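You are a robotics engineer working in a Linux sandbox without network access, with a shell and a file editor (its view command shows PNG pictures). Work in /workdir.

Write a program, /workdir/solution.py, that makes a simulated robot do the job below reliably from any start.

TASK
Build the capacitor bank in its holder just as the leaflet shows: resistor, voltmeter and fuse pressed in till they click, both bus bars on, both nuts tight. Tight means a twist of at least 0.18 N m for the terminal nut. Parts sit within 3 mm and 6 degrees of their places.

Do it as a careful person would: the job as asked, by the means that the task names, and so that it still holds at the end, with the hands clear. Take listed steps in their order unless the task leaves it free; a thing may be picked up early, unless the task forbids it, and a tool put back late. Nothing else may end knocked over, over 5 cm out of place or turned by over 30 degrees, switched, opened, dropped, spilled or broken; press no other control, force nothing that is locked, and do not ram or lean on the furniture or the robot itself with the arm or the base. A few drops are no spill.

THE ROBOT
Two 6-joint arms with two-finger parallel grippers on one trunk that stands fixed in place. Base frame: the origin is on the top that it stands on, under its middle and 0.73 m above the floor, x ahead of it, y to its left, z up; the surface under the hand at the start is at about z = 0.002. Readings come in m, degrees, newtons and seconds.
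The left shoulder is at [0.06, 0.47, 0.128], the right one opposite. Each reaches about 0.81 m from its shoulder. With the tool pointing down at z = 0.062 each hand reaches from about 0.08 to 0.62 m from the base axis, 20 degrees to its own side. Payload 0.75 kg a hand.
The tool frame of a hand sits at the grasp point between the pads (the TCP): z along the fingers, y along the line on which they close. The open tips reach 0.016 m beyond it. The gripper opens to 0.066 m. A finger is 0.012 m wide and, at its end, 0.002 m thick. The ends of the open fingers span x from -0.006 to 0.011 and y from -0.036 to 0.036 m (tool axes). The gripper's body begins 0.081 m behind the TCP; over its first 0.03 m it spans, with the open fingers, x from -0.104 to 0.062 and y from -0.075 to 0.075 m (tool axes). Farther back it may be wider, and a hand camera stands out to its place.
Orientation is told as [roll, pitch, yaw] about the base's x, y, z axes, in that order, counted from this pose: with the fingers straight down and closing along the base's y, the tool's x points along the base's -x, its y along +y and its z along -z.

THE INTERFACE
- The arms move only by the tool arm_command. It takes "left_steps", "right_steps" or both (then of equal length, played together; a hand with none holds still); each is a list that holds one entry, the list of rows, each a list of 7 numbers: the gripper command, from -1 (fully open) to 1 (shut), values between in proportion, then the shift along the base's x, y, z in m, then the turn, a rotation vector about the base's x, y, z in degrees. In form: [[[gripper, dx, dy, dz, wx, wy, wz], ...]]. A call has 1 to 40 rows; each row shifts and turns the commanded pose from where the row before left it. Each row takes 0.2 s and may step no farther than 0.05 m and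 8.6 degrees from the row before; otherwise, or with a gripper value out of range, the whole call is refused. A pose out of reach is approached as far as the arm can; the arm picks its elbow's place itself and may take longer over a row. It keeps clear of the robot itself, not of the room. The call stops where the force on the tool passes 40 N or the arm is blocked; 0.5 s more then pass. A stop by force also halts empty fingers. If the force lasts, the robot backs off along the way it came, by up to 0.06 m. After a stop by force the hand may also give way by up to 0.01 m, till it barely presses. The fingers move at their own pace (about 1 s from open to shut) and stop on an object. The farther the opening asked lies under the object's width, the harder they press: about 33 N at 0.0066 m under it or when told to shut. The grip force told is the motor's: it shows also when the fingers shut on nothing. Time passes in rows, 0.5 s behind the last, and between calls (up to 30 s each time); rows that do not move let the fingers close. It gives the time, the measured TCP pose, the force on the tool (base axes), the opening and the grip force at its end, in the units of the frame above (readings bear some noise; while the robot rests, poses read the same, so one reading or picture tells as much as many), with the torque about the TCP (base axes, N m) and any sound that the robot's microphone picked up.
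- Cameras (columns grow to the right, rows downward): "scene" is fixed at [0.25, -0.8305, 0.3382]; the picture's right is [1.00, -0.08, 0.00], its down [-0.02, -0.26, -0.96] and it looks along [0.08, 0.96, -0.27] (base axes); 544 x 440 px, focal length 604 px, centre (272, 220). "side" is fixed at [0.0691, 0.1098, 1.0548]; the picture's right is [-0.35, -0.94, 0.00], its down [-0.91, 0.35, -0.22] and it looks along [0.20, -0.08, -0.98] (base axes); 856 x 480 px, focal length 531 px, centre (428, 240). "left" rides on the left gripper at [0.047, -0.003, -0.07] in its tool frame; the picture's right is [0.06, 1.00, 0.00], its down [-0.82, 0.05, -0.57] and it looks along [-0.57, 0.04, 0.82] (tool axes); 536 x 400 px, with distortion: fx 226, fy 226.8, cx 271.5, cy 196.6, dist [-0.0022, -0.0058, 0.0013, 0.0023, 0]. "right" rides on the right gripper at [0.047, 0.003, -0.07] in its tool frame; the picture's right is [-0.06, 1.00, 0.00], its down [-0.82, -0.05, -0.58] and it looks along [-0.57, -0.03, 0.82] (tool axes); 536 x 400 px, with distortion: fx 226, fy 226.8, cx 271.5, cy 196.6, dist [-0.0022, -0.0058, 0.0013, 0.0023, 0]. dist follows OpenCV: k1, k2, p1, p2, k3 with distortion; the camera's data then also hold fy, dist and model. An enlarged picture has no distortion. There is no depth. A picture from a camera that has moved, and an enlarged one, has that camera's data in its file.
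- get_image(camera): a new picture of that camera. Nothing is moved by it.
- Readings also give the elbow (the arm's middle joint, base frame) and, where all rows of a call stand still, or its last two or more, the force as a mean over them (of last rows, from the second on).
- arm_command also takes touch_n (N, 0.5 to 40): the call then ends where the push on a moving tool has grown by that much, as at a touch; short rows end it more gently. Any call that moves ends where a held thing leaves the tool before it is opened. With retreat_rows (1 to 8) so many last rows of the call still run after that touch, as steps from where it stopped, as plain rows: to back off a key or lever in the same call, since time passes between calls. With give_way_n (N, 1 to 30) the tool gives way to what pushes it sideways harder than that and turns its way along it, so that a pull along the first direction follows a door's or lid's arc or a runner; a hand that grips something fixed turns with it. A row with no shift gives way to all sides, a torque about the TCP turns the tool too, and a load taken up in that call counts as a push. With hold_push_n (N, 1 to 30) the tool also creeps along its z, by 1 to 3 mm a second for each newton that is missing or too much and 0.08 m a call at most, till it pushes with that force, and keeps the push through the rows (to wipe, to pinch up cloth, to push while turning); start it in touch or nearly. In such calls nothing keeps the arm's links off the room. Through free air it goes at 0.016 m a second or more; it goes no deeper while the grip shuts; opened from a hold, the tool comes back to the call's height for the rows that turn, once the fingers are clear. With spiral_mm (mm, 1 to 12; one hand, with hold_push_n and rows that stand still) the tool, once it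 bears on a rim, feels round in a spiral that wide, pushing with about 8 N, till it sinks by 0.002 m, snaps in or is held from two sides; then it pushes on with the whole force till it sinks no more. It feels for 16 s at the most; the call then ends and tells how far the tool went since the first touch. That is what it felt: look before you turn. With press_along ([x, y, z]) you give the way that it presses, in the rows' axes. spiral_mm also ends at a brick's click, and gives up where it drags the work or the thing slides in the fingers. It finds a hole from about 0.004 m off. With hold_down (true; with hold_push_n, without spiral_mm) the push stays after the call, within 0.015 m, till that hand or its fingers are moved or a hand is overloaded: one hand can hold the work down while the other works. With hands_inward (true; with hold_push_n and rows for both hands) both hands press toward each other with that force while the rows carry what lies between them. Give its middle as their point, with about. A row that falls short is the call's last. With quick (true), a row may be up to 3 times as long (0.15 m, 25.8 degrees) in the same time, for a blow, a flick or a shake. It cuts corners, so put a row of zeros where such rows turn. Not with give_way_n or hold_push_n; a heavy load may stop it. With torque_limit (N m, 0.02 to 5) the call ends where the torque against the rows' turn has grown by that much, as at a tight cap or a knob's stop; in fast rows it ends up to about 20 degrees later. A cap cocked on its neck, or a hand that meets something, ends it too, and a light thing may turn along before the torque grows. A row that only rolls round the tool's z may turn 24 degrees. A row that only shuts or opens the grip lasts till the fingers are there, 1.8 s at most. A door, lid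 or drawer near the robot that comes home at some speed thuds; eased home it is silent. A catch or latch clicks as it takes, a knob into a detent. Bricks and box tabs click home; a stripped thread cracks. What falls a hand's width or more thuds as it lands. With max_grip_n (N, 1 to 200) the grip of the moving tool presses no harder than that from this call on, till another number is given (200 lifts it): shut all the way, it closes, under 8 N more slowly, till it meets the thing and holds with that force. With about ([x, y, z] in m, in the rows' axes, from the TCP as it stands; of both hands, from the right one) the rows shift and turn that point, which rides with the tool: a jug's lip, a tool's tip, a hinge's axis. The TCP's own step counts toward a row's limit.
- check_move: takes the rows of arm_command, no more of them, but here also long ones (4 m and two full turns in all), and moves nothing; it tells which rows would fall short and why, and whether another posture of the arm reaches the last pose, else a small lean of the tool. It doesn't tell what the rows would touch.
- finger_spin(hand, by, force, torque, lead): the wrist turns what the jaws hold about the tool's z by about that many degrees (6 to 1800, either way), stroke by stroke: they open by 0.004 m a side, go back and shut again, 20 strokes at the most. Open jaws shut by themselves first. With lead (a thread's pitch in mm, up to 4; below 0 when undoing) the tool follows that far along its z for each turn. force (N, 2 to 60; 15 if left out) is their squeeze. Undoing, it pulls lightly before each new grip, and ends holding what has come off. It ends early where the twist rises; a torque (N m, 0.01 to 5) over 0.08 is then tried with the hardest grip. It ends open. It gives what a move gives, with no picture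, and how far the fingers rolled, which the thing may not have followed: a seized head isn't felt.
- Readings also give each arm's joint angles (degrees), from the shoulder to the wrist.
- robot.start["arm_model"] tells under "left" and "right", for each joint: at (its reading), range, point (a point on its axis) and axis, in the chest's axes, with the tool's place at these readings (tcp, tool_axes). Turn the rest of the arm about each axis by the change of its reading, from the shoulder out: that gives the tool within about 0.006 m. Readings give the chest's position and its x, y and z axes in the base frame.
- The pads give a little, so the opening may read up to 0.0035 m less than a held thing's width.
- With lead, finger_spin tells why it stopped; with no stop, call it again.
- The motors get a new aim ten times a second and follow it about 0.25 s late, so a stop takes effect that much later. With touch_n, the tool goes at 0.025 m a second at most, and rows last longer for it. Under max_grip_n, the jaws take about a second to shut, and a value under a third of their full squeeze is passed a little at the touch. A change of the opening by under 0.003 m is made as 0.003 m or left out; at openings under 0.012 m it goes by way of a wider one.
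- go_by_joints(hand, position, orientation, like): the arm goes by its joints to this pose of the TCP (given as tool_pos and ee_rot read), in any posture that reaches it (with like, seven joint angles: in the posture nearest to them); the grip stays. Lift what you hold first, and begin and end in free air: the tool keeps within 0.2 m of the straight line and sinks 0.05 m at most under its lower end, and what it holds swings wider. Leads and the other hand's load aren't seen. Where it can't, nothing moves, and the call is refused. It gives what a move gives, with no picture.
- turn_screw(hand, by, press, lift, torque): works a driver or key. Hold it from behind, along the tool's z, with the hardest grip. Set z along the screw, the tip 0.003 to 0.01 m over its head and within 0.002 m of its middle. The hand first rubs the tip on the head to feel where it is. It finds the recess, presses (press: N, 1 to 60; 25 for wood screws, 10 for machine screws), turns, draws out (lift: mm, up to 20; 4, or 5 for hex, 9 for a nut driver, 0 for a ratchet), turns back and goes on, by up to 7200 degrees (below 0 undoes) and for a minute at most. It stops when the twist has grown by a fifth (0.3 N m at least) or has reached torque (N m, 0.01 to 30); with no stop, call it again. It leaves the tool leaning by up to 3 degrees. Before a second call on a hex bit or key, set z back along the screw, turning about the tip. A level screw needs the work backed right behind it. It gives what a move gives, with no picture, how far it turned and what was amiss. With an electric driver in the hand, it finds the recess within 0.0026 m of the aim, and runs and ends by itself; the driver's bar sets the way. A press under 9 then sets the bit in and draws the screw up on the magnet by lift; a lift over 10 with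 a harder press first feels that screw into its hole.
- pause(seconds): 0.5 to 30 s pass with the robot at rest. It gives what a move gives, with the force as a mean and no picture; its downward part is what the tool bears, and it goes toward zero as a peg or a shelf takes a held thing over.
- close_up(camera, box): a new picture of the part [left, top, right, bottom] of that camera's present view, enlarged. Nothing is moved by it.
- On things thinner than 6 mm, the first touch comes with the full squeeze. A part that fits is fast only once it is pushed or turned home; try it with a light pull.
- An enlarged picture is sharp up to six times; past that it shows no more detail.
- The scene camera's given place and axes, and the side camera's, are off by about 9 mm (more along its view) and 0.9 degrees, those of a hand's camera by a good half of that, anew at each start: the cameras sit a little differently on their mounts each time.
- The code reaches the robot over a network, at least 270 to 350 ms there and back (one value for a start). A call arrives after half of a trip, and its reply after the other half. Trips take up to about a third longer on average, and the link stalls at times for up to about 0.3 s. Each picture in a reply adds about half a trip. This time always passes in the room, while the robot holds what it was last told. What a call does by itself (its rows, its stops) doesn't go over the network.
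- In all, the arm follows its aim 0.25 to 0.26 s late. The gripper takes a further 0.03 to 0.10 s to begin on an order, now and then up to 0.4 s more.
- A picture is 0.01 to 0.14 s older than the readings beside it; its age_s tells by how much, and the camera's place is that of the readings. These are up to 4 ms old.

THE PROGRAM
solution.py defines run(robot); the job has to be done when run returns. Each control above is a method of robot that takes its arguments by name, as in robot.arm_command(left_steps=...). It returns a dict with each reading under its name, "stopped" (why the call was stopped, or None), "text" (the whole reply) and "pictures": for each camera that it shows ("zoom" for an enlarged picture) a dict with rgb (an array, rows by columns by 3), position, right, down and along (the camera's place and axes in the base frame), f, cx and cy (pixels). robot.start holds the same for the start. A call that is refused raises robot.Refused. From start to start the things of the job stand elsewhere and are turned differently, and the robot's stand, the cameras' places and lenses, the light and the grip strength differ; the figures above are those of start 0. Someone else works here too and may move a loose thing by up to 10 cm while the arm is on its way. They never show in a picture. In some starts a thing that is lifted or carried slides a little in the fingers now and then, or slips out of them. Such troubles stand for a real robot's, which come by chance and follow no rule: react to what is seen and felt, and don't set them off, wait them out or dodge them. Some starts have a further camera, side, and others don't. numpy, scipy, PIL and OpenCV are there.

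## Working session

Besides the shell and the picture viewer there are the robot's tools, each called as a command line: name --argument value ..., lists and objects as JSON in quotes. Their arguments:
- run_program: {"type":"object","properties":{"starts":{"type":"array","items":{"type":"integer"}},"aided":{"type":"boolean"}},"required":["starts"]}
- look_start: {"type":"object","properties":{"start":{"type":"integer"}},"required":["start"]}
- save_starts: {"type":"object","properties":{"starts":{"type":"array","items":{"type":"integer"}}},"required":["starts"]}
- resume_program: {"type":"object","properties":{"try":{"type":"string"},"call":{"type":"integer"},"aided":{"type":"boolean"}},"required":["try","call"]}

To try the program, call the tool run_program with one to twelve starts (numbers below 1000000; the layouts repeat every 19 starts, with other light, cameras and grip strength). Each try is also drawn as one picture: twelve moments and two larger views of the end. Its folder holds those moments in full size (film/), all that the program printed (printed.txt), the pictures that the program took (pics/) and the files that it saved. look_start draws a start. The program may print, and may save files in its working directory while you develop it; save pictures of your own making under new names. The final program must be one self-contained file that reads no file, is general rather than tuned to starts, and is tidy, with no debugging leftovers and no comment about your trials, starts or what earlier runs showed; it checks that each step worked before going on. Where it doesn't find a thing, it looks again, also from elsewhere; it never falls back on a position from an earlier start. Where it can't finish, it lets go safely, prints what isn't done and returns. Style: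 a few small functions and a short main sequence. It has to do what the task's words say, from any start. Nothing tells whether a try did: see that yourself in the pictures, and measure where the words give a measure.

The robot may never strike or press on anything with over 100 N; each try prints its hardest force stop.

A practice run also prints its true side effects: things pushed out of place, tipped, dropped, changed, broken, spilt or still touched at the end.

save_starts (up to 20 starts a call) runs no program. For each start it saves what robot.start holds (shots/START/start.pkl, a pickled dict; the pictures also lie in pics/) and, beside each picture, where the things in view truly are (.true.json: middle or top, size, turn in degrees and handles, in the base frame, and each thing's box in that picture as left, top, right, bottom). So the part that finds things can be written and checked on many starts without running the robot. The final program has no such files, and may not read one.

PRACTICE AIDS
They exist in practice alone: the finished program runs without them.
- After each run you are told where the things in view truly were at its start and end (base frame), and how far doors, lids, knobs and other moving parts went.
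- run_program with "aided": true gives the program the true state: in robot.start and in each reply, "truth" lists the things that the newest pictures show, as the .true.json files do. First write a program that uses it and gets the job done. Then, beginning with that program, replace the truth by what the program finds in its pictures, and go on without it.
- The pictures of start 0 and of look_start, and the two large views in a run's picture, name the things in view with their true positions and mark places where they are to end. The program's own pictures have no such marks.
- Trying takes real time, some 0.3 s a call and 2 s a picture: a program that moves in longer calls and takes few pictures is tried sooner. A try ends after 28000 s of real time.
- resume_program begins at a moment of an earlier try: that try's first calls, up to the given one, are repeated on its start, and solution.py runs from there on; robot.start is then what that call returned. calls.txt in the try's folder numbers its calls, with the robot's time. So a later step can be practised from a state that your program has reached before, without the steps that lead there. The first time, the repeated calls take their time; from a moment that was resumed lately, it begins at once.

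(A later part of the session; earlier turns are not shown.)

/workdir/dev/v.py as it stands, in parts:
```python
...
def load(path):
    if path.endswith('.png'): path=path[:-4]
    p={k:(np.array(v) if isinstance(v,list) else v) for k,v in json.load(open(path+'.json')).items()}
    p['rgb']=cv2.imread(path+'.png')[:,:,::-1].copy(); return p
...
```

View /workdir/start0/pics/000_side.png

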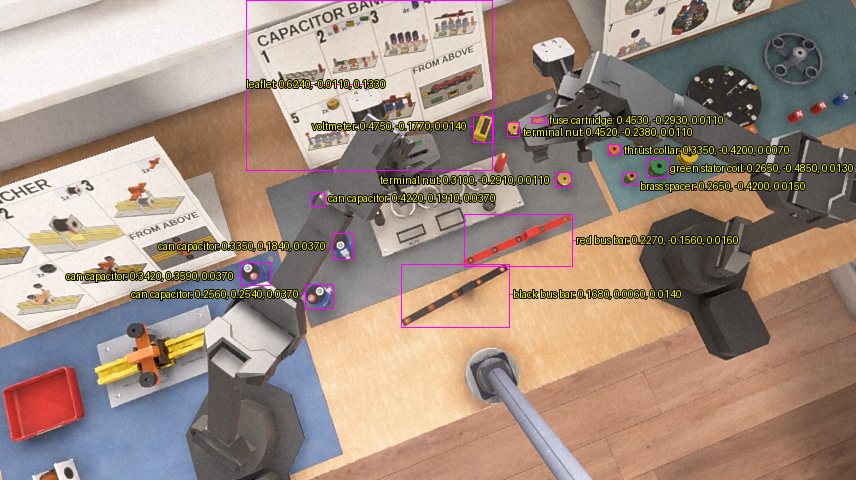

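```bash
cd /workdir && grep -n "MOVE nut" runs/024_start107/log.txt; awk '/MOVE nut/{f=1} f' runs/024_start107/log.txt | grep -v "trim miss" | cut -c1-200 | head -190
```

```text
535:[517  962.9] MOVE nut cost 0.2 right lean 2>0 width 28 from [ 451.5 -128.5   14.2] to [372.9 -74.4  76.3] place 1
641:[636 1230.5] MOVE nut cost 0.4 left lean 0>0 width 28 from [255.9  75.4  12.2] to [351.2 195.4  76.3] place 0
782:[790 1572.9] MOVE nut cost 0.2 left lean 0>0 width 28 from [351.3 195.4  85.3] to [351.2 195.4  76.3] place 0
[517  962.9] MOVE nut cost 0.2 right lean 2>0 width 28 from [ 451.5 -128.5   14.2] to [372.9 -74.4  76.3] place 1
[519  971.9]   fit look_at nut share 0.89 moved [ 0.6  0.5 -1.7 -1.1 -0.   0.5] at [ 452.1 -127.7    3.6]
[521  974.2]   fit look_at nut share 0.92 moved [0.4 0.4 0.7 0.4 0.2 0.4] at [ 452.5 -127.3    4.2]
[527  983.6]     opening 0 -> 26.0 force 29.5 tool moved [-0.1  0.1  0.1  0.2  0.  -0. ]
[528  985.6]       TRUTH terminal nut [ 461. -129.   30.] -46.0 1
[529  985.6]   fit check_hold nut share 0.93 moved [ 0.6  0.4 -0.8  0.3  0.3 -0.4] at [ 451.3 -128.2   22.1]
[529  985.6] held [ 0.4 -0.2  1.4 -0.5 -0.6  0.3] 0.026
[531  989.0]   fit check_hold nut share 0.89 moved [-0.   0.1  0.   0.2  0.  -0.2] at [372.8 -74.1 106.8]
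[531  989.0] held [ 0.4 -0.2  1.4 -0.4 -0.8  0.5] 0.026
[534  992.6]   fit check_hold nut share 0.89 moved [ 0.1 -0.1  0.1 -0.  -0.1  0.2] at [372.3 -73.3 102.7]
[534  992.6] held [ 0.5 -0.2  1.3 -0.3 -0.7  0.2] 0.026
[535  992.6]   fit line_up holder share 0.99 moved [-0.  -0.  -0.3  0.1  0.1 -0. ] at [362.   60.5   9.7]
[544 1005.7]   pushed False [0.3 7.6]
[545 1010.7]     roll (155, 10) [372.1 -74.4 106.2] j6 154.4 M 0.03 0.0262 [(0.091, 90.0)]
[547 1013.3]     opening 38 -> 37.1 force 0.0 tool moved [ 0.4 -0.6  0.3  0.1  0.1 -0. ]
[548 1017.5]     roll (-155, 22) [372.6 -74.5 105.6] j6 -154.9 M 0.04 0.0371 [(0.091, 90.0)]
[552 1023.0]     opening 0 -> 26.4 force 30.0 tool moved [-0.5  0.5  1.6 -0.1 -0.  -0. ]
[553 1031.9]     roll (155, 10) [371.9 -74.   97. ] j6 154.5 M 0.02 0.0262 [(0.09, 142.0)]
[555 1034.5]     opening 38 -> 37.2 force 0.1 tool moved [ 0.2  0.1 -0.1 -0.1  0.1  0. ]
[556 1038.6]     roll (-155, 22) [372.2 -74.1  97. ] j6 -155.2 M -0.01 0.0372 [(0.09, 142.0)]
[557 1040.1]     opening 0 -> 26.2 force 30.5 tool moved [-0.1 -0.  -0.  -0.   0.  -0. ]
[558 1050.8]     roll (155, 10) [371.9 -74.2  96.3] j6 154.6 M 0.05 0.0262 [(0.089, -168.0)]
[560 1053.3]     opening 38 -> 37.2 force 0.0 tool moved [ 0.8 -0.6  0.1  0.2  0.3  0.1]
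[561 1057.4]     roll (-155, 22) [371.9 -74.   95.9] j6 -155.3 M -0.01 0.0372 [(0.089, -168.0)]
[562 1058.9]     opening 0 -> 25.8 force 30.3 tool moved [ 0.   0.4  0.  -0.   0.1  0.1]
[563 1069.2]     roll (155, 10) [371.9 -74.2  95.4] j6 154.5 M 0.06 0.0258 [(0.088, -118.0)]
[565 1071.7]     opening 38 -> 37.9 force 0.0 tool moved [ 0.1 -0.   0.   0.   0.  -0.2]
[566 1075.8]     roll (-155, 22) [372.7 -74.4  94.8] j6 -155.1 M 0.01 0.0379 [(0.088, -118.0)]
[567 1077.5]     opening 0 -> 26.2 force 29.6 tool moved [-0.1 -0.1  0.2  0.2  0.  -0. ]
[568 1085.0]     roll (155, 10) [372.1 -74.1  94.2] j6 154.5 M 0.03 0.0262 [(0.087, -65.0)]
[570 1088.0]     opening 38 -> 37.2 force 0.1 tool moved [-0.  -0.   0.1 -0.1  0.1 -0.2]
[571 1092.0]     roll (-155, 22) [372.8 -74.   95.2] j6 -155.1 M 0.01 0.0372 [(0.087, -65.0)]
[572 1093.5]     opening 0 -> 26.4 force 29.9 tool moved [-0.2  0.1  0.2 -0.1 -0.1  0. ]
[573 1103.7]     roll (155, 10) [372.  -73.8  94.8] j6 154.4 M 0.02 0.0264 [(0.086, -17.0)]
[575 1106.2]     opening 38 -> 37.2 force 0.0 tool moved [-0.  -0.   0.   0.   0.  -0.2]
[576 1110.3]     roll (-155, 22) [372.5 -73.6  94.6] j6 -154.7 M 0.02 0.0372 [(0.086, -17.0)]
[577 1111.8]     opening 0 -> 25.8 force 29.9 tool moved [ 0.4  0.7  0.1  0.  -0.  -0.1]
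[578 1122.2]     roll (155, 10) [372.  -73.6  94.2] j6 154.6 M 0.02 0.0258 [(0.085, 35.0)]
[580 1124.8]     opening 38 -> 37.9 force 0.1 tool moved [-0.1  0.1  0.3  0.   0.  -0. ]
[581 1128.9]     roll (-155, 22) [372.6 -74.   95. ] j6 -154.9 M 0.0 0.0379 [(0.085, 35.0)]
[582 1130.3]     opening 0 -> 26.2 force 30.1 tool moved [ 0.4  0.4  0.  -0.1  0.1  0.1]
[583 1135.5]    * arm_command stopped in row 13 (right hand): the torque grew by the amount asked; the commanded pose is now the measured one stopped in row 13 (right hand): the torque grew by the amo
[583 1135.5]     roll (155, 10) [371.8 -76.1  94.7] j6 -36.0 M -0.14 0.0262 [(0.085, -84.0)]
[585 1138.1]     opening 38 -> 37.1 force 0.1 tool moved [-0.2 -0.2  0.1  0.  -0.  -0.9]
[586 1140.3]     roll (-155, 22) [375.7 -77.2  92.6] j6 -154.3 M -0.03 0.0371 [(0.085, -83.0)]
[588 1143.3]     opening 0 -> 26.2 force 30.2 tool moved [-0.9  0.3 -0.3  0.  -0.3  0.1]
[589 1145.4]     roll (np.float64(-151.0794422580575), 2) [370.6 -75.4  92.7] j6 -152.2 M 0.13 0.0262 [(0.085, -86.0)]
[590 1147.5]     roll (np.float64(-148.187061937616), 2) [370.5 -75.3  92.6] j6 -148.6 M 0.23 0.0262 [(0.085, -89.0)]
[591 1149.5]     roll (np.float64(-144.61510430326723), 2) [370.5 -75.2  92.6] j6 -144.7 M 0.21 0.0262 [(0.085, -92.0)]
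[592 1151.7]     roll (np.float64(-140.72805524338887), 2) [370.1 -75.3  92.5] j6 -140.5 M 0.22 0.026 [(0.085, -92.0)]
[593 1153.7]     roll (np.float64(-136.504677404003), 2) [370.  -75.2  92.5] j6 -136.6 M 0.21 0.0262 [(0.085, -93.0)]
[594 1155.8]     roll (np.float64(-132.58854752587214), 2) [369.8 -75.   92.5] j6 -132.8 M 0.22 0.0262 [(0.085, -93.0)]
[595 1157.8]     roll (np.float64(-128.76492741529805), 2) [369.8 -74.9  92.5] j6 -128.8 M 0.22 0.0264 [(0.085, -94.0)]
[596 1159.9]     roll (np.float64(-124.7559561043887), 2) [369.  -74.6  92.5] j6 -124.7 M 0.24 0.0262 [(0.085, -95.0)]
[597 1162.1]     roll (np.float64(-120.67446686798529), 2) [368.9 -74.3  92.5] j6 -120.5 M 0.21 0.0262 [(0.085, -95.0)]
[599 1164.6]     opening 38 -> 37.2 force 0.1 tool moved [ 0.2 -0.2  0.1  0.   0.  -1. ]
[600 1166.1]     roll (-155, 22) [370.7 -74.6  92.2] j6 -155.0 M -0.03 0.0372 [(0.085, -95.0)]
[601 1167.9]     opening 0 -> 26.2 force 30.4 tool moved [ 0.7  0.8 -0.2 -0.1  0.1 -0.1]
[602 1170.0]     roll (np.float64(-151.1724782526779), 2) [371.6 -75.   92.4] j6 -152.1 M 0.09 0.0262 [(0.085, -98.0)]
[603 1172.1]     roll (np.float64(-148.1130048846508), 2) [371.6 -75.   92.3] j6 -148.4 M 0.15 0.0262 [(0.085, -101.0)]
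[604 1174.2]     roll (np.float64(-144.41053293746577), 2) [371.5 -75.   92.3] j6 -144.1 M 0.11 0.0262 [(0.085, -105.0)]
[605 1176.3]     roll (np.float64(-140.05337408105493), 2) [371.5 -75.   92.3] j6 -140.2 M 0.09 0.0262 [(0.085, -109.0)]
[606 1178.5]     roll (np.float64(-136.22470913286142), 2) [371.4 -74.9  92.3] j6 -136.3 M 0.1 0.0262 [(0.085, -113.0)]
[607 1180.6]     roll (np.float64(-132.285067655933), 2) [371.2 -74.9  92.3] j6 -132.7 M 0.2 0.0262 [(0.085, -113.0)]
[608 1182.7]     roll (np.float64(-128.65730699107317), 2) [370.7 -74.9  92.4] j6 -128.8 M 0.2 0.0262 [(0.085, -113.0)]
[609 1184.7]     roll (np.float64(-124.84267613432237), 2) [369.7 -74.8  92.3] j6 -124.8 M 0.25 0.0262 [(0.085, -113.0)]
[610 1186.8]     roll (np.float64(-120.82362989021036), 2) [368.9 -74.5  92.2] j6 -120.6 M 0.24 0.026 [(0.085, -113.0)]
[612 1189.3]     opening 38 -> 38.1 force 0.1 tool moved [ 0.3 -0.4  0.   0.1  0.1 -1.4]
[613 1190.8]     roll (-155, 22) [373.6 -73.9  92.3] j6 -154.3 M -0.04 0.0379 [(0.085, -113.0)]
[615 1193.4]     opening 0 -> 26.2 force 30.1 tool moved [-1.2  0.  -0.2 -0.1 -0.2 -0.1]
[616 1195.5]     roll (np.float64(-150.7798051204991), 2) [371.2 -75.   92.6] j6 -151.8 M 0.09 0.0262 [(0.085, -114.0)]
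[617 1197.6]     roll (np.float64(-147.8493646923445), 2) [370.6 -75.2  92.6] j6 -147.7 M 0.08 0.0258 [(0.085, -116.0)]
[618 1199.7]     roll (np.float64(-143.70645763375367), 2) [370.5 -75.1  92.5] j6 -144.0 M 0.17 0.0258 [(0.085, -119.0)]
[619 1201.8]     roll (np.float64(-140.03025103201153), 2) [370.4 -75.1  92.5] j6 -139.9 M 0.08 0.026 [(0.085, -122.0)]
[620 1203.9]     roll (np.float64(-135.9303817003506), 2) [369.9 -75.1  92.4] j6 -135.9 M 0.16 0.026 [(0.085, -125.0)]
[621 1206.0]     roll (np.float64(-131.89943039814187), 2) [369.8 -75.   92.4] j6 -131.9 M 0.14 0.026 [(0.085, -128.0)]
[622 1208.0]     roll (np.float64(-127.88984027499836), 2) [369.3 -74.8  92.4] j6 -128.5 M 0.21 0.0262 [(0.085, -128.0)]
[624 1210.6]     opening 38 -> 37.2 force 0.0 tool moved [ 1.6  0.4  0.2  0.3  0.4 -1.3]
[625 1212.0]     roll (-155, 22) [372.5 -74.9  92.5] j6 -154.6 M -0.05 0.0372 [(0.085, -128.0)]
[626 1213.5]     opening 0 -> 26.2 force 29.8 tool moved [-0.4 -0.7 -0.3 -0.2 -0.  -0.2]
[627 1215.5]     roll (np.float64(-150.60600158470217), 2) [371.8 -74.5  92.7] j6 -152.1 M 0.18 0.0262 [(0.085, -130.0)]
[628 1217.7]     roll (np.float64(-148.13889832737402), 2) [371.7 -74.5  92.6] j6 -148.6 M 0.21 0.0262 [(0.085, -133.0)]
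[629 1219.7]     roll (np.float64(-144.57124036477606), 2) [371.6 -74.6  92.5] j6 -144.1 M 0.12 0.0262 [(0.085, -137.0)]
[630 1221.8]     roll (np.float64(-140.14009787556634), 2) [371.4 -74.6  92.5] j6 -140.5 M 0.25 0.0264 [(0.085, -140.0)]
[631 1223.8]     roll (np.float64(-136.4931838025866), 2) [370.4 -75.   92.7] j6 -136.6 M 0.23 0.0264 [(0.085, -140.0)]
[632 1225.9]     roll (np.float64(-132.56319677266254), 2) [369.7 -74.9  92.4] j6 -132.2 M 0.17 0.0264 [(0.085, -140.0)]
[634 1228.4]     opening 38 -> 37.2 force 0.0 tool moved [ 0.3 -0.3  0.1  0.1  0.1 -1.5]
[636 1230.5]   fit look_at nut share 0.72 moved [-0.5 -0.5  0.8 -1.1  0.9 -0.1] at [371.9 -74.7  76.7]
[636 1230.5] RESULT [0. 0. 0. 0. 0. 0.] (array([382., -75.,  85.]), [(-140.0, 0)]) goal [372.9 -74.4  85.3]
[636 1230.5] CHECKPOINT nut call 636
[636 1230.5] MOVE nut cost 0.4 left lean 0>0 width 28 from [255.9  75.4  12.2] to [351.2 195.4  76.3] place 0
[639 1244.9]   fit look_at nut share 0.70 moved [-0.5  0.7 -1.  -0.1  0.2  0.4] at [255.4  76.1   2.2]
[641 1247.2]   fit look_at nut share 0.82 moved [ 0.5 -0.7  0.8 -0.2  0.7  0.3] at [255.9  75.4   3. ]
[646 1255.7]     opening 0 -> 26.2 force 29.4 tool moved [-0.4 -0.8  1.5  0.   0.  -0.3]
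[647 1257.5]       TRUTH terminal nut [265.  77.  31.] 8.0 0
[648 1257.5]   fit check_hold nut share 0.93 moved [-0.4  0.2 -0.3 -0.2  0.8  0.3] at [254.9  76.6  23.1]
[648 1257.5] held [ 0.3  0.  -0.  -0.4 -0.7 -0. ] 0.0262
[650 1265.2]   fit check_hold nut share 0.87 moved [ 0.1  0.1 -0.1  0.4 -0.5  0. ] at [352.6 194.1 106.2]
[650 1265.2] held [ 0.2  0.   0.1  0.  -0.2 -0.1] 0.0262
[653 1268.5]   fit check_hold nut share 0.83 moved [ 0. -0.  0.  0. -0.  0.] at [351.2 196.6 101.7]
[653 1268.5] held [ 0.2  0.   0.1  0.  -0.1 -0.1] 0.0262
[654 1268.5]   fit line_up holder share 0.90 moved [ 0.1  0.3  0.1 -0.  -0.1  0.1] at [362.3  60.4  10.1]
[662 1281.0]   pushed False [0.3 6.1]
[663 1287.6]     roll (155, 10) [351.2 195.7 103.8] j6 155.1 M 0.03 0.0262 [(0.091, -10.0)]
[665 1290.1]     opening 38 -> 37.2 force 0.1 tool moved [ 0.1  0.3  1.7 -0.1  0.3 -0. ]
[666 1294.3]     roll (-155, 22) [350.2 195.8 102. ] j6 -154.5 M -0.01 0.0372 [(0.091, -10.0)]
[669 1298.3]     opening 0 -> 26.2 force 30.0 tool moved [-0.2  0.2  0.1  0.3 -0.2  0.1]
[670 1310.3]     roll (155, 10) [350.4 195.7  98.7] j6 154.4 M 0.05 0.0262 [(0.09, 40.0)]
[672 1312.9]     opening 38 -> 37.2 force 0.0 tool moved [ 0.  -0.2  1.9 -0.2  0.3 -0. ]
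[673 1316.9]     roll (-155, 22) [348.9 196.3  96.7] j6 -154.8 M 0.01 0.0372 [(0.09, 40.0)]
[674 1318.4]     opening 0 -> 26.2 force 30.3 tool moved [ 0.2 -1.9 -0.   0.2  0.2 -0.1]
[675 1328.5]     roll (155, 10) [350.2 196.1  96.6] j6 154.0 M 0.09 0.0262 [(0.089, 91.0)]
[677 1331.0]     opening 38 -> 37.1 force 0.0 tool moved [ 0.2  0.1  1.1 -0.1  0.3 -0. ]
[678 1335.2]     roll (-155, 22) [349.7 196.2  95.3] j6 -155.2 M -0.01 0.0371 [(0.089, 91.0)]
[679 1336.8]     opening 0 -> 26.2 force 30.3 tool moved [-0.1 -1.   0.   0.   0.  -0.1]
[680 1348.7]     roll (155, 10) [350.1 196.   95.2] j6 154.7 M 0.03 0.0262 [(0.088, 142.0)]
[682 1351.6]     opening 38 -> 37.2 force 0.0 tool moved [ 0.2  0.1  0.6 -0.2  0.4 -0.1]
[683 1355.7]     roll (-155, 22) [349.9 196.   94.2] j6 -154.6 M -0.03 0.0372 [(0.088, 142.0)]
[684 1357.2]     opening 0 -> 26.2 force 29.7 tool moved [-0.2 -0.7  0.1  0.   0.1 -0.1]
[685 1369.3]     roll (155, 10) [350.3 195.9  93.6] j6 154.1 M 0.05 0.0264 [(0.087, -164.0)]
[687 1372.1]     opening 38 -> 37.1 force 0.2 tool moved [-0.6  3.1  0.2 -0.4  0.5  0.4]
[688 1376.2]     roll (-155, 22) [350.6 196.4  94.1] j6 -155.2 M 0.0 0.0372 [(0.087, -164.0)]
[689 1377.7]     opening 0 -> 26.2 force 30.0 tool moved [ 0.3 -0.2  0.1 -0.   0.1 -0. ]
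[690 1388.5]    * arm_command stopped in row 26 (left hand): the torque grew by the amount asked; the commanded pose is now the measured one stopped in row 26 (left hand): the torque grew by the amoun
[690 1388.5]     roll (155, 10) [350.6 195.8  93.8] j6 77.7 M 0.01 0.0264 [(0.086, -39.0)]
[692 1391.1]     opening 38 -> 37.2 force 0.0 tool moved [-0.   0.4 -0.3 -0.   0.1 -0.5]
[693 1394.4]     roll (-155, 22) [352.2 195.5  93.7] j6 -154.9 M 0.02 0.0372 [(0.086, -39.0)]
[695 1397.1]     opening 0 -> 26.4 force 30.4 tool moved [-0.   0.3  0.1  0.  -0.  -0. ]
[696 1399.2]     roll (np.float64(-151.06227627574856), 2) [350.6 196.3  93.3] j6 -151.4 M 0.11 0.0264 [(0.086, -42.0)]
[697 1401.2]     roll (np.float64(-147.43253657996303), 2) [350.6 196.4  93.4] j6 -147.4 M 0.04 0.0264 [(0.086, -46.0)]
[698 1403.4]     roll (np.float64(-143.41872541905863), 2) [350.7 196.4  93.4] j6 -143.5 M 0.08 0.0264 [(0.086, -50.0)]
[699 1405.5]     roll (np.float64(-139.5278641776146), 2) [350.7 196.4  93.3] j6 -139.7 M 0.1 0.0264 [(0.086, -54.0)]
[700 1407.6]     roll (np.float64(-135.65004208576116), 2) [350.8 196.4  93.3] j6 -135.6 M 0.1 0.0264 [(0.086, -58.0)]
[701 1409.7]     roll (np.float64(-131.5561245780962), 2) [350.8 196.5  93.3] j6 -131.5 M 0.08 0.0264 [(0.086, -62.0)]
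[702 1411.7]     roll (np.float64(-127.54020140469606), 2) [350.9 196.5  93.3] j6 -127.1 M 0.02 0.0264 [(0.086, -66.0)]
[703 1414.0]     roll (np.float64(-123.06680409991702), 2) [350.8 196.5  93.3] j6 -123.4 M 0.11 0.0264 [(0.086, -70.0)]
[704 1416.1]     roll (np.float64(-119.38859892551551), 2) [350.9 196.5  93.3] j6 -119.2 M 0.01 0.0264 [(0.086, -74.0)]
[706 1418.7]     opening 38 -> 37.2 force 0.0 tool moved [ 0.7 -0.9  0.1  0.3  0.2 -0. ]
[707 1420.2]     roll (-155, 22) [351.9 196.5  91.9] j6 -155.0 M -0.01 0.0372 [(0.086, -74.0)]
[708 1421.7]     opening 0 -> 26.2 force 29.8 tool moved [ 0.1  1.1  0.1 -0.1 -0.   0. ]
[709 1425.6]    * arm_command stopped in row 10 (left hand): the torque grew by the amount asked; the commanded pose is now the measured one stopped in row 10 (left hand): the torque grew by the amoun
[709 1425.6]     roll (155, 10) [348.3 194.1  91.7] j6 -79.7 M -0.07 0.0258 [(0.086, -157.0)]
[711 1428.2]     opening 38 -> 37.7 force 0.1 tool moved [-0.6 -0.1  0.  -0.  -0.  -0.2]
[712 1430.0]     roll (-155, 22) [350.1 194.9  91.7] j6 -154.9 M 0.03 0.0377 [(0.086, -157.0)]
[713 1431.7]     opening 0 -> 26.2 force 30.1 tool moved [-0.6 -1.1  0.1  0.1 -0.1 -0.2]
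[714 1433.7]     roll (np.float64(-151.04305392100423), 2) [350.9 195.9  91.7] j6 -151.0 M 0.03 0.0262 [(0.086, -158.0)]
[715 1435.8]     roll (np.float64(-147.01733890667285), 2) [350.8 195.9  91.7] j6 -147.6 M 0.1 0.0262 [(0.086, -161.0)]
[716 1437.9]     roll (np.float64(-143.64205993674705), 2) [350.8 195.9  91.7] j6 -143.3 M 0.09 0.0262 [(0.086, -166.0)]
[717 1440.0]     roll (np.float64(-139.34419637117202), 2) [350.8 195.9  91.6] j6 -139.5 M 0.12 0.0262 [(0.086, -169.0)]
[718 1442.1]     roll (np.float64(-135.45788166968782), 2) [350.8 195.9  91.6] j6 -135.6 M 0.05 0.0262 [(0.086, -173.0)]
[719 1444.2]     roll (np.float64(-131.6236984367692), 2) [350.8 195.9  91.6] j6 -131.7 M 0.11 0.0262 [(0.086, -177.0)]
[720 1446.3]     roll (np.float64(-127.71264230345793), 2) [350.8 195.9  91.6] j6 -127.7 M 0.07 0.0262 [(0.086, 179.0)]
[721 1448.3]     roll (np.float64(-123.68244166932381), 2) [350.8 195.9  91.5] j6 -123.5 M 0.08 0.0262 [(0.086, 175.0)]
[722 1450.3]     roll (np.float64(-119.50965402736391), 2) [350.8 195.9  91.5] j6 -119.5 M 0.04 0.0262 [(0.086, 171.0)]
[724 1452.8]     opening 38 -> 37.2 force 0.0 tool moved [-0.5 -0.4 -0.1  0.   0.1 -0.3]
[725 1454.4]     roll (-155, 22) [352.7 196.1  91.6] j6 -154.7 M -0.04 0.0372 [(0.086, 171.0)]
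[727 1457.1]     opening 0 -> 26.2 force 29.7 tool moved [-0.7  1.2  0.  -0.2 -0.3  0. ]
[728 1461.0]    * arm_command stopped in row 9 (left hand): the torque grew by the amount asked; the commanded pose is now the measured one stopped in row 9 (left hand): the torque grew by the amount 
[728 1461.0]     roll (155, 10) [350.2 195.5  91.5] j6 -87.3 M -0.06 0.0262 [(0.086, 94.0)]
[730 1464.1]     opening 38 -> 37.1 force 0.1 tool moved [-0.6 -0.1 -0.   0.  -0.  -0.2]
[731 1466.0]     roll (-155, 22) [351.5 196.7  91.6] j6 -154.3 M 0.04 0.0371 [(0.086, 94.0)]
[732 1467.6]     opening 0 -> 26.2 force 30.0 tool moved [ 0.1  0.8  0.1 -0.  -0.   0.1]
[733 1469.6]     roll (np.float64(-150.3574168152709), 2) [350.8 196.3  91.5] j6 -151.2 M 0.05 0.0262 [(0.086, 91.0)]
[734 1471.7]     roll (np.float64(-147.18069718252173), 2) [350.8 196.3  91.4] j6 -147.2 M 0.06 0.0262 [(0.086, 87.0)]
[735 1473.7]     roll (np.float64(-143.2222897683725), 2) [350.9 196.3  91.4] j6 -143.4 M 0.05 0.0262 [(0.086, 83.0)]
[736 1475.8]     roll (np.float64(-139.37330010858793), 2) [350.9 196.3  91.3] j6 -139.3 M 0.06 0.0262 [(0.086, 79.0)]
[737 1477.9]     roll (np.float64(-135.3496786051079), 2) [350.9 196.3  91.2] j6 -135.5 M 0.07 0.0262 [(0.086, 75.0)]
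[738 1480.0]     roll (np.float64(-131.4650154449919), 2) [350.8 196.3  91.2] j6 -131.3 M 0.06 0.0262 [(0.086, 71.0)]
[739 1482.1]     roll (np.float64(-127.26653739191829), 2) [350.9 196.3  91.1] j6 -127.5 M 0.06 0.0262 [(0.086, 67.0)]
[740 1484.2]     roll (np.float64(-123.48986250923389), 2) [350.9 196.2  91.1] j6 -123.3 M 0.11 0.0262 [(0.086, 63.0)]
[741 1486.3]     roll (np.float64(-119.2697601210963), 2) [350.9 196.2  91. ] j6 -119.5 M 0.1 0.0262 [(0.086, 59.0)]
[743 1488.9]     opening 38 -> 37.9 force 0.1 tool moved [-0.9 -0.6 -0.1  0.  -0.  -0.3]
[744 1490.4]     roll (-155, 22) [352.9 196.4  91.3] j6 -154.5 M -0.03 0.0379 [(0.086, 60.0)]
[746 1493.2]     opening 0 -> 26.2 force 30.1 tool moved [ 0.1  0.8  0.  -0.  -0.   0.1]
[747 1497.1]    * arm_command stopped in row 9 (left hand): the torque grew by the amount asked; the commanded pose is now the measured one stopped in row 9 (left hand): the torque grew by the amount 
[747 1497.1]     roll (155, 10) [350.1 195.5  91.3] j6 -83.6 M -0.02 0.0262 [(0.086, -10.0)]
[749 1499.6]     opening 38 -> 37.1 force 0.0 tool moved [ 0.1 -0.1 -0.1 -0.  -0.   0. ]
[750 1501.5]     roll (-155, 22) [351.3 195.8  91.5] j6 -154.4 M -0.08 0.0371 [(0.086, -9.0)]
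[751 1503.2]     opening 0 -> 26.2 force 30.6 tool moved [-0.1 -0.  -0.   0.  -0.  -0.1]
[752 1505.3]     roll (np.float64(-150.54900625206963), 2) [351.3 196.   91.5] j6 -151.3 M 0.09 0.0262 [(0.086, -12.0)]
[753 1507.3]     roll (np.float64(-147.31102733766804), 2) [351.2 196.   91.5] j6 -147.2 M 0.12 0.0262 [(0.086, -16.0)]
[754 1509.4]     roll (np.float64(-143.19201643737048), 2) [351.2 195.9  91.5] j6 -143.1 M 0.07 0.0262 [(0.086, -21.0)]
[755 1511.5]     roll (np.float64(-139.10584667152932), 2) [351.1 195.9  91.5] j6 -139.6 M 0.12 0.0262 [(0.086, -24.0)]
[756 1513.5]     roll (np.float64(-135.58833815950354), 2) [351.1 196.   91.5] j6 -134.9 M 0.06 0.0262 [(0.085, -29.0)]
[757 1515.5]     roll (np.float64(-130.9029150858121), 2) [351.1 195.9  91.5] j6 -131.4 M 0.08 0.0262 [(0.085, -32.0)]
[758 1517.6]     roll (np.float64(-127.38345988372657), 2) [351.1 195.9  91.5] j6 -127.3 M 0.1 0.0264 [(0.085, -37.0)]
[759 1519.7]     roll (np.float64(-123.30823412074234), 2) [351.1 195.9  91.5] j6 -123.7 M 0.07 0.0264 [(0.085, -40.0)]
[760 1521.7]     roll (np.float64(-119.69273723021148), 2) [351.1 196.   91.4] j6 -119.5 M 0.09 0.0264 [(0.085, -45.0)]
[762 1524.3]     opening 38 -> 37.2 force 0.0 tool moved [-0.9 -0.3 -0.1  0.   0.  -0. ]
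[763 1525.8]     roll (-155, 22) [351.9 196.8  91.5] j6 -154.7 M -0.08 0.0372 [(0.085, -45.0)]
```

```bash
cd /workdir && for s in 100 108; do echo == $s; awk '/MOVE nut/{f=1} f' runs/024_start$s/log.txt | grep -E "roll|MOVE|pushed" | grep -v "roll (-155" | sed 's/np.float64//; s/\(\.[0-9]\)[0-9]\{5,\}/\1/' | cut -c1-120 | head -70; done; cat runs/024_start100/*.txt | grep -i -E "nut" | grep -v -E "^\[" | head
```

```text
== 100
[563 1082.1] MOVE nut cost 0.2 right lean -2>0 width 28 from [ 430.3 -306.9    9.2] to [ 379.1 -123.1   76.3] place 1
[589 1120.6]   pushed False [0.6 6.9]
[590 1128.1]     roll (155, 10) [ 378.3 -122.   104.7] j6 154.3 M -0.01 0.026 [(0.091, 29.0)]
[598 1148.1]     roll (155, 10) [ 378.1 -123.1   97.7] j6 154.3 M -0.01 0.026 [(0.09, 81.0)]
[603 1166.6]     roll (155, 10) [ 378.3 -122.    96.6] j6 154.2 M 0.01 0.026 [(0.089, 133.0)]
[609 1185.5]     roll (155, 10) [ 377.7 -123.3   96.2] j6 154.1 M 0.03 0.026 [(0.088, -177.0)]
[614 1203.4]     roll (155, 10) [ 378.3 -122.3   95. ] j6 155.0 M -0.01 0.026 [(0.087, -127.0)]
[620 1223.0]     roll (155, 10) [ 378.1 -123.4   94.1] j6 153.8 M 0.01 0.0264 [(0.086, -74.0)]
[625 1241.2]     roll (155, 10) [ 378.  -122.5   93.2] j6 153.9 M 0.05 0.026 [(0.086, -24.0)]
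[631 1257.6]     roll (155, 10) [ 377.9 -123.5   92.8] j6 22.8 M -0.16 0.026 [(0.085, 158.0)]
[640 1273.4]     roll ((-148.2), 2) [ 378.1 -123.4   93.2] j6 -148.6 M 0.05 0.026 [(0.085, 157.0)]
[641 1275.5]     roll ((-144.6), 2) [ 378.1 -123.4   93.2] j6 -145.0 M 0.09 0.026 [(0.085, 153.0)]
[642 1277.6]     roll ((-141.0), 2) [ 378.2 -123.4   93.2] j6 -142.3 M 0.23 0.026 [(0.085, 151.0)]
[643 1279.7]     roll ((-138.3), 2) [ 378.9 -123.5   93.1] j6 -138.6 M 0.31 0.026 [(0.085, 150.0)]
[649 1288.4]     roll ((-151.1), 2) [ 378.6 -123.3   93.1] j6 -153.0 M 0.22 0.026 [(0.085, 150.0)]
[650 1290.5]     roll ((-148.9), 2) [ 378.3 -123.5   93. ] j6 -148.1 M 0.05 0.0257 [(0.085, 149.0)]
[651 1292.7]     roll ((-144.1), 2) [ 378.2 -123.6   93. ] j6 -143.9 M 0.06 0.0257 [(0.085, 145.0)]
[652 1294.7]     roll ((-139.9), 2) [ 378.  -123.5   92.9] j6 -140.3 M 0.16 0.0257 [(0.085, 143.0)]
[653 1296.7]     roll ((-136.2), 2) [ 378.  -123.5   92.8] j6 -136.1 M 0.19 0.026 [(0.085, 139.0)]
[654 1298.9]     roll ((-132.0), 2) [ 377.9 -123.5   92.9] j6 -132.4 M 0.22 0.026 [(0.085, 136.0)]
[655 1301.0]     roll ((-128.4), 2) [ 377.8 -123.5   92.9] j6 -128.6 M 0.24 0.026 [(0.085, 136.0)]
[656 1303.0]     roll ((-124.5), 2) [ 378.4 -123.6   92.9] j6 -125.2 M 0.36 0.026 [(0.085, 136.0)]
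[660 1307.6] MOVE nut cost 2.6 left lean 10>10 width 28 from [467.9  29.5  14. ] to [235.  100.    1.1] place None
[684 1354.2]   pushed False [3.3 1.6]
[687 1357.8] MOVE nut cost 0.2 left lean -1>0 width 28 from [236.   97.7  11.9] to [356.7 146.7  76.3] place 0
[713 1401.1]   pushed False [0.5 6.6]
[714 1407.1]     roll (155, 10) [356.4 146.6 106.3] j6 154.5 M 0.06 0.0264 [(0.091, -139.0)]
[721 1430.9]     roll (155, 10) [355.3 146.9  99.6] j6 154.2 M 0.04 0.0264 [(0.09, -90.0)]
[726 1449.1]     roll (155, 10) [356.1 146.5  99.4] j6 154.2 M 0.08 0.0257 [(0.089, -40.0)]
[732 1471.0]     roll (155, 10) [356.4 146.6  99.3] j6 154.4 M 0.09 0.0264 [(0.088, 13.0)]
[738 1490.5]     roll (155, 10) [356.4 146.4  99.1] j6 154.4 M 0.04 0.0264 [(0.087, 61.0)]
[744 1511.2]     roll (155, 10) [356.  146.9  98.5] j6 154.7 M 0.02 0.026 [(0.086, 111.0)]
[749 1530.4]     roll (155, 10) [356.9 146.1  98.6] j6 154.2 M 0.07 0.026 [(0.085, 164.0)]
[755 1546.4]     roll (155, 10) [355.5 146.6  98.6] j6 -11.2 M -0.16 0.0264 [(0.085, 18.0)]
[760 1555.0]     roll ((-150.9), 2) [355.9 146.2  96.4] j6 -152.6 M 0.22 0.0264 [(0.085, 18.0)]
[761 1557.1]     roll ((-148.5), 2) [355.8 146.4  96.3] j6 -148.5 M 0.18 0.0264 [(0.085, 18.0)]
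[762 1559.1]     roll ((-144.5), 2) [355.7 146.4  96.3] j6 -144.5 M 0.21 0.026 [(0.085, 17.0)]
[763 1561.3]     roll ((-140.5), 2) [355.7 146.8  96.2] j6 -140.9 M 0.24 0.026 [(0.085, 16.0)]
[764 1563.3]     roll ((-136.8), 2) [355.8 146.8  96.2] j6 -136.1 M 0.17 0.026 [(0.085, 16.0)]
[765 1565.4]     roll ((-132.1), 2) [355.8 146.6  96.2] j6 -133.1 M 0.3 0.026 [(0.085, 16.0)]
[770 1572.9]     roll ((-151.2), 2) [355.8 146.7  94.2] j6 -153.0 M 0.19 0.026 [(0.085, 15.0)]
[771 1575.1]     roll ((-148.9), 2) [355.8 146.7  94.2] j6 -148.4 M 0.19 0.0264 [(0.085, 15.0)]
[772 1577.2]     roll ((-144.4), 2) [355.8 146.8  94.2] j6 -144.6 M 0.23 0.026 [(0.085, 15.0)]
[773 1579.2]     roll ((-140.5), 2) [355.7 146.8  94.2] j6 -141.0 M 0.25 0.026 [(0.085, 14.0)]
[774 1581.3]     roll ((-137.0), 2) [355.7 146.9  94.2] j6 -136.9 M 0.24 0.026 [(0.085, 14.0)]
[775 1583.5]     roll ((-132.9), 2) [355.8 146.9  94.2] j6 -133.0 M 0.21 0.026 [(0.085, 13.0)]
[776 1585.6]     roll ((-128.9), 2) [355.7 146.5  94.3] j6 -129.6 M 0.31 0.026 [(0.085, 13.0)]
== 108
[547  943.4] MOVE nut cost 0.2 right lean 0>0 width 28 from [ 453.8 -194.3   12.9] to [376.7 -73.7  76.3] place 1
[574  986.5]   pushed False [0.5 6.8]
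[575  995.1]     roll (155, 10) [375.4 -74.  103.8] j6 154.8 M 0.02 0.0264 [(0.091, 25.0)]
[582 1016.7]     roll (155, 10) [375.2 -74.3  98.4] j6 154.2 M 0.06 0.0261 [(0.09, 74.0)]
[587 1036.3]     roll (155, 10) [375.5 -73.   98. ] j6 154.4 M 0.01 0.0261 [(0.089, 125.0)]
[593 1055.9]     roll (155, 10) [375.5 -73.5  97.7] j6 155.0 M 0.03 0.0261 [(0.088, 175.0)]
[601 1075.9]     roll (155, 10) [374.9 -75.   97.3] j6 154.8 M 0.12 0.0264 [(0.087, -138.0)]
[606 1094.6]     roll (155, 10) [375.4 -73.5  96.9] j6 154.8 M 0.04 0.0261 [(0.086, -90.0)]
[612 1115.1]     roll (155, 10) [375.4 -73.   96.4] j6 154.3 M 0.03 0.0264 [(0.085, -37.0)]
[621 1133.0]     roll (155, 10) [375.1 -74.6  96.9] j6 -38.0 M -0.24 0.0264 [(0.085, -157.0)]
[626 1141.2]     roll ((-150.7), 2) [375.4 -74.1  93.8] j6 -153.0 M 0.27 0.0261 [(0.085, -158.0)]
[627 1143.2]     roll ((-149.0), 2) [375.  -74.6  93.9] j6 -148.6 M 0.22 0.0261 [(0.085, -159.0)]
[628 1145.2]     roll ((-144.5), 2) [375.  -74.5  93.9] j6 -144.3 M 0.2 0.0261 [(0.085, -160.0)]
[629 1147.3]     roll ((-140.3), 2) [374.7 -74.5  93.9] j6 -140.5 M 0.24 0.0261 [(0.085, -160.0)]
[630 1149.3]     roll ((-136.5), 2) [374.2 -74.5  93.9] j6 -136.6 M 0.23 0.0261 [(0.085, -161.0)]
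[631 1151.3]     roll ((-132.5), 2) [374.6 -74.4  93.9] j6 -132.6 M 0.19 0.0258 [(0.085, -161.0)]
[632 1153.5]     roll ((-128.6), 2) [374.5 -74.4  94. ] j6 -129.1 M 0.34 0.0261 [(0.085, -162.0)]
[638 1162.1]     roll ((-151.5), 2) [374.  -74.8  92.1] j6 -152.4 M 0.15 0.0261 [(0.085, -165.0)]
[639 1164.2]     roll ((-148.3), 2) [374.  -74.7  92.1] j6 -148.4 M 0.11 0.0261 [(0.085, -169.0)]
[640 1166.2]     roll ((-144.3), 2) [373.9 -74.6  92.1] j6 -144.4 M 0.12 0.0261 [(0.085, -173.0)]
[641 1168.2]     roll ((-140.4), 2) [373.8 -74.6  92.1] j6 -141.6 M 0.33 0.0261 [(0.085, -174.0)]
[645 1172.8] MOVE nut cost 2.8 left lean 20>20 width 28 from [135.5  59.6   9.6] to [235.  100.    1.1] place None
[668 1217.0]   pushed False [1.1 0.2]
[671 1220.5] MOVE nut cost 0.2 left lean 0>0 width 28 from [235.9  99.5  11.2] to [353.9 196.   76.3] place 0
[695 1257.3]   pushed False [1.1 6.2]
[696 1262.3]     roll (155, 10) [352.7 196.1 105.5] j6 154.5 M 0.02 0.0261 [(0.091, -117.0)]
[703 1284.9]     roll (155, 10) [353.3 196.   99.4] j6 154.8 M 0.08 0.0261 [(0.09, -67.0)]
[708 1305.6]     roll (155, 10) [353.6 195.8  98.9] j6 155.0 M 0.0 0.0261 [(0.089, -15.0)]
[713 1325.8]     roll (155, 10) [353.8 195.6  98. ] j6 155.0 M 0.06 0.0261 [(0.088, 35.0)]
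[718 1344.8]     roll (155, 10) [354.  196.   97.1] j6 154.8 M 0.02 0.0258 [(0.087, 85.0)]
[723 1365.2]     roll (155, 10) [354.3 195.8  96.4] j6 154.4 M 0.04 0.0261 [(0.086, 139.0)]
[728 1384.5]     roll (155, 10) [354.3 195.9  95.8] j6 154.7 M 0.02 0.0261 [(0.085, -172.0)]
[734 1399.0]     roll (155, 10) [353.6 196.   95.8] j6 -35.1 M -0.24 0.0258 [(0.085, 67.0)]
[739 1407.1]     roll ((-151.0), 2) [353.4 194.7  93.6] j6 -152.4 M 0.18 0.0261 [(0.085, 67.0)]
[740 1409.1]     roll ((-148.3), 2) [353.2 195.3  93.6] j6 -149.2 M 0.27 0.0261 [(0.085, 67.0)]
[741 1411.1]     roll ((-145.1), 2) [353.2 195.1  93.6] j6 -145.0 M 0.31 0.0261 [(0.085, 64.0)]
[747 1419.7]     roll ((-151.1), 2) [353.  196.1  91.8] j6 -153.3 M 0.28 0.0258 [(0.085, 64.0)]
[748 1421.7]     roll ((-149.3), 2) [352.8 196.5  92.1] j6 -149.7 M 0.33 0.0258 [(0.085, 63.0)]
```

```bash
cd /workdir && ls runs/024_start100 runs/023_start0; python3 - <<'E'
import json,glob
f=sorted(glob.glob('shots/*/pics/*.true.json'))[0]
for t in json.load(open(f)) if isinstance(json.load(open(f)),list) else [json.load(open(f))]: print(str(t)[:600])
E
```

```text
runs/023_start0:
calls.txt
film
film.png
log.txt
printed.txt
solution.py

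runs/024_start100:
calls.txt
ckpt
film
film.png
fits
log.txt
pics
printed.txt
solution.py
{'time_s': 0.0, 'things': [{'name': 'can capacitor', 'centre': [0.422, 0.191, 0.037], 'size': [0.04, 0.046, 0.07], 'yaw': -121.0, 'tilt': 0, 'foot_top_z': [0.002, 0.073], 'box': [347, 137, 393, 169]}, {'name': 'can capacitor', 'centre': [0.342, 0.359, 0.037], 'size': [0.04, 0.046, 0.07], 'yaw': 107.0, 'tilt': 0, 'foot_top_z': [0.002, 0.073], 'box': [495, 79, 556, 128]}, {'name': 'can capacitor', 'centre': [0.256, 0.254, 0.037], 'size': [0.04, 0.046, 0.07], 'yaw': 20.0, 'tilt': 0, 'foot_top_z': [0.002, 0.073], 'box': [440, -13, 545, 32]}, {'name': 'can capacitor', 'centre': [0.335, 0.184, 0.037
```

```bash
cd /workdir && cat dev/t_n3.py; grep -v "trim miss" runs/023_start0/log.txt | cut -c1-170 | tail -90
```

```text
def roll(arm, angle, sink=0, pace=8, **options):
    step = arm.correction(arm.joints, raised(arm.tool, -sink), TIPS)
    step *= sink>0
    step[5] = angle - arm.joints[5]
    arm.command(np.linspace(arm.aim, arm.aim + step, int(abs(step[5]) / pace) + 2)[1:], 1, **options)
def run(robot):
    robot=SPY.bind(robot); arms,bench,more=restore(robot)
    QUIET[0]=False; arm=[a for a in arms if a.name==more['arm']][0]; held,goal=more['held'],more['goal']
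    def say(w):
        r=arm.reply
        log(w,(carry(arm.tool,held[:3,3]*(0,0,1))-goal[:3,3])*1000,'j6 %.1f lag %.1f'%(arm.joints[5],arm.aim[5]-arm.read[5]),arm.opening,'M',r[arm.name+'_moment'],np.array(r[arm.name+'_contact_force']),[(t['centre'],t['yaw'],t['tilt']) for t in SPY.truth if t['name']=='terminal nut' and t['centre'][2]>.05])
    say('start')
    for k in range(26):
        roll(arm,min(arm.joints[5]+4+k//6,170),0,1.5); say('creep')
    arm.relax(); say('relaxed')
    arm.set_opening(.038); say('open')
    for a,p in ((-155,23),(155,23),(-155,16)):
        try: roll(arm,a,0,p); say('fast')
        except Exception as e: log(repr(e))
    arm.follow([arm.reachable(arm.tool @ pose((0, 0, -0.045)))], pace=0.012)
[101  321.6] start [ 0.3 -1.3  5.2] j6 -60.8 lag 0.0 0.0258 M [-0.18, 0.33, -0.2] [2.  3.1 3.4] [([0.382, -0.175, 0.085], 88.0, 0)]
[102  323.4] creep [ 0.2 -1.2  5.3] j6 -59.8 lag 2.9 0.0258 M [0.08, -0.19, 0.19] [-1.2 -1.3  0. ] [([0.382, -0.175, 0.085], 87.0, 0)]
[103  325.1] creep [ 0.2 -1.2  5.2] j6 -56.1 lag 3.3 0.0258 M [-0.25, 0.24, 0.22] [4.9 4.2 3.5] [([0.382, -0.175, 0.085], 84.0, 0)]
[104  326.8] creep [ 0.  -1.1  5.2] j6 -52.0 lag 3.2 0.026 M [-0.15, 0.17, 0.24] [2.6 2.2 1.9] [([0.382, -0.175, 0.085], 82.0, 0)]
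[105  328.6] creep [ 0.  -0.9  5.2] j6 -48.2 lag 3.4 0.026 M [0.07, -0.05, 0.28] [-0.7 -2.2  0.7] [([0.382, -0.175, 0.085], 81.0, 0)]
[106  330.3] creep [-0.1 -0.9  5.2] j6 -44.4 lag 3.6 0.026 M [0.13, -0.21, 0.26] [-1.7 -1.9 -0.7] [([0.382, -0.175, 0.085], 79.0, 0)]
[107  332.0] creep [-0.2 -0.9  5.2] j6 -40.3 lag 3.5 0.026 M [0.02, -0.12, 0.26] [ 1.5  1.4 -0.1] [([0.382, -0.175, 0.085], 75.0, 0)]
[108  334.0] creep [-0.3 -1.7  5.4] j6 -35.5 lag 3.7 0.0262 M [0.17, -0.25, 0.33] [-5.2 -7.3 -0.3] [([0.382, -0.175, 0.085], 74.0, 0)]
[109  335.8] creep [-1.1 -2.9  5.3] j6 -30.1 lag 3.3 0.0258 M [0.09, -0.06, 0.25] [-0.9 -2.2  2.9] [([0.382, -0.175, 0.085], 74.0, 0)]
[110  337.8] creep [-1.5 -3.8  5.1] j6 -25.7 lag 3.9 0.0258 M [0.0, 0.02, 0.33] [-1.3 -2.2  2.3] [([0.382, -0.175, 0.085], 74.0, 0)]
[111  339.7] creep [-2.5 -4.4  4.8] j6 -20.3 lag 3.5 0.0254 M [-0.3, 0.22, 0.29] [ 0.  -0.9  6.5] [([0.382, -0.175, 0.085], 74.0, 0)]
[112  341.6] creep [-3.3 -5.1  4.9] j6 -15.7 lag 3.9 0.025 M [-0.25, 0.4, 0.38] [ 1.7 -0.1  7.6] [([0.382, -0.175, 0.085], 74.0, 0)]
[113  343.5] creep [-4.5 -5.8  4.9] j6 -9.8 lag 3.0 0.0241 M [-0.13, 0.14, 0.23] [-4.8 -5.7  9.3] [([0.382, -0.175, 0.085], 74.0, 0)]
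[114  345.7] creep [-6.2 -6.3  4.8] j6 -3.4 lag 2.6 0.023 M [-0.14, 0.08, 0.1] [-11.6 -10.3   6.5] [([0.382, -0.175, 0.085], 74.0, 0)]
[115  347.8] creep [-7.5 -6.6  4.6] j6 1.9 lag 3.3 0.022 M [-0.24, 0.38, 0.29] [-9.6 -9.  11.1] [([0.382, -0.175, 0.085], 74.0, 0)]
[116  350.0] creep [-9.8 -6.4  4.8] j6 9.1 lag 2.1 0.0199 M [-0.24, 0.42, 0.05] [-11.3 -10.2  12.5] [([0.382, -0.175, 0.085], 74.0, 0)]
[117  352.1] creep [-11.5  -5.9   4.7] j6 15.5 lag 1.7 0.0179 M [-0.12, 0.09, -0.06] [-18.1 -14.    8.4] [([0.382, -0.175, 0.085], 74.0, 0)]
[118  354.2] creep [-11.9  -5.8   4.7] j6 18.2 lag 5.0 0.0176 M [-0.09, 0.46, 0.61] [-14.4 -14.2   9.7] [([0.382, -0.175, 0.085], 74.0, 0)]
[119  356.3] creep [-14.3  -4.1   4.8] j6 27.3 lag 1.9 0.0128 M [-0.28, 0.39, 0.06] [-15.2 -10.3  10.7] [([0.382, -0.175, 0.085], 74.0, 0)]
[120  358.4] creep [-16.   -2.1   4.9] j6 35.1 lag 1.0 0.0094 M [-0.46, 0.31, -0.07] [-17.4 -12.8  10.9] [([0.382, -0.175, 0.085], 74.0, 0)]
[121  360.6]    * arm_command stopped in row 5 (right hand): the held thing left the tool; the commanded pose is now the measured one stopped in row 5 (right hand): the h
[121  360.6] creep [-18.1  -1.7   5.2] j6 41.4 lag 0.0 0.0 M [-0.05, -0.04, 0.02] [-1.8 -0.5 -0.2] [([0.382, -0.175, 0.085], 74.0, 0)]
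[122  362.7] creep [-18.4  -1.4   5.1] j6 48.2 lag 0.2 0.0 M [-0.16, 0.24, -0.05] [2.7 3.3 3.2] [([0.382, -0.175, 0.085], 74.0, 0)]
[123  364.8] creep [-18.2  -0.9   5.5] j6 54.7 lag 0.7 0.0 M [-0.16, 0.0, 0.07] [1.5 2.2 0.8] [([0.382, -0.175, 0.085], 74.0, 0)]
[124  366.8] creep [-18.4  -1.2   5.5] j6 62.2 lag 0.2 0.0 M [-0.13, 0.23, -0.01] [2.7 2.7 2. ] [([0.382, -0.175, 0.085], 74.0, 0)]
[125  368.9] creep [-18.5  -1.1   5.6] j6 69.2 lag 0.2 0.0 M [0.14, -0.2, 0.02] [-6.9 -5.7 -1.4] [([0.382, -0.175, 0.085], 74.0, 0)]
[126  371.2] creep [-18.6  -1.    5.7] j6 76.9 lag 0.5 0.0 M [-0.01, -0.12, 0.0] [-1.7 -1.7 -0.1] [([0.382, -0.175, 0.085], 74.0, 0)]
[127  373.5] creep [-18.7  -0.5   5.5] j6 85.3 lag 0.1 0.0 M [0.04, 0.05, -0.02] [2.7 4.2 0.6] [([0.382, -0.175, 0.085], 74.0, 0)]
[128  374.8] relaxed [-19.   -0.5   5.3] j6 85.0 lag 0.2 0.0 M [-0.06, -0.03, 0.03] [ 1.   0.9 -0.3] [([0.382, -0.175, 0.085], 74.0, 0)]
[129  380.9]     opening 38 -> 32.8 force 0.1 tool moved [  0.2 -15.8  -1.    3.2   0.2   0.7]
[129  380.9] open [-30.8 -12.9   6.6] j6 85.6 lag -0.3 0.0328 M [-0.3, 0.24, -0.08] [-19.5 -18.8  15.1] [([0.382, -0.175, 0.085], 74.0, 0)]
[130  384.3] fast [ 12.7 -31.8   7.6] j6 -154.0 lag -1.4 0.0364 M [-0.03, -0.32, -0.27] [  7.3 -11.7  -2.8] [([0.382, -0.175, 0.085], 92.0, 0)]
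[131  388.2] fast [-31.9  16.4   8. ] j6 152.4 lag 1.3 0.0371 M [0.26, -0.05, 0.06] [-5.8  4.5  1.8] [([0.382, -0.175, 0.085], 153.0, 0)]
[132  393.3] fast [ 15.4 -29.    8.3] j6 -152.3 lag -1.4 0.0362 M [0.3, -0.19, -0.28] [17.9 -3.7  4.2] [([0.382, -0.175, 0.085], 158.0, 0)]
```

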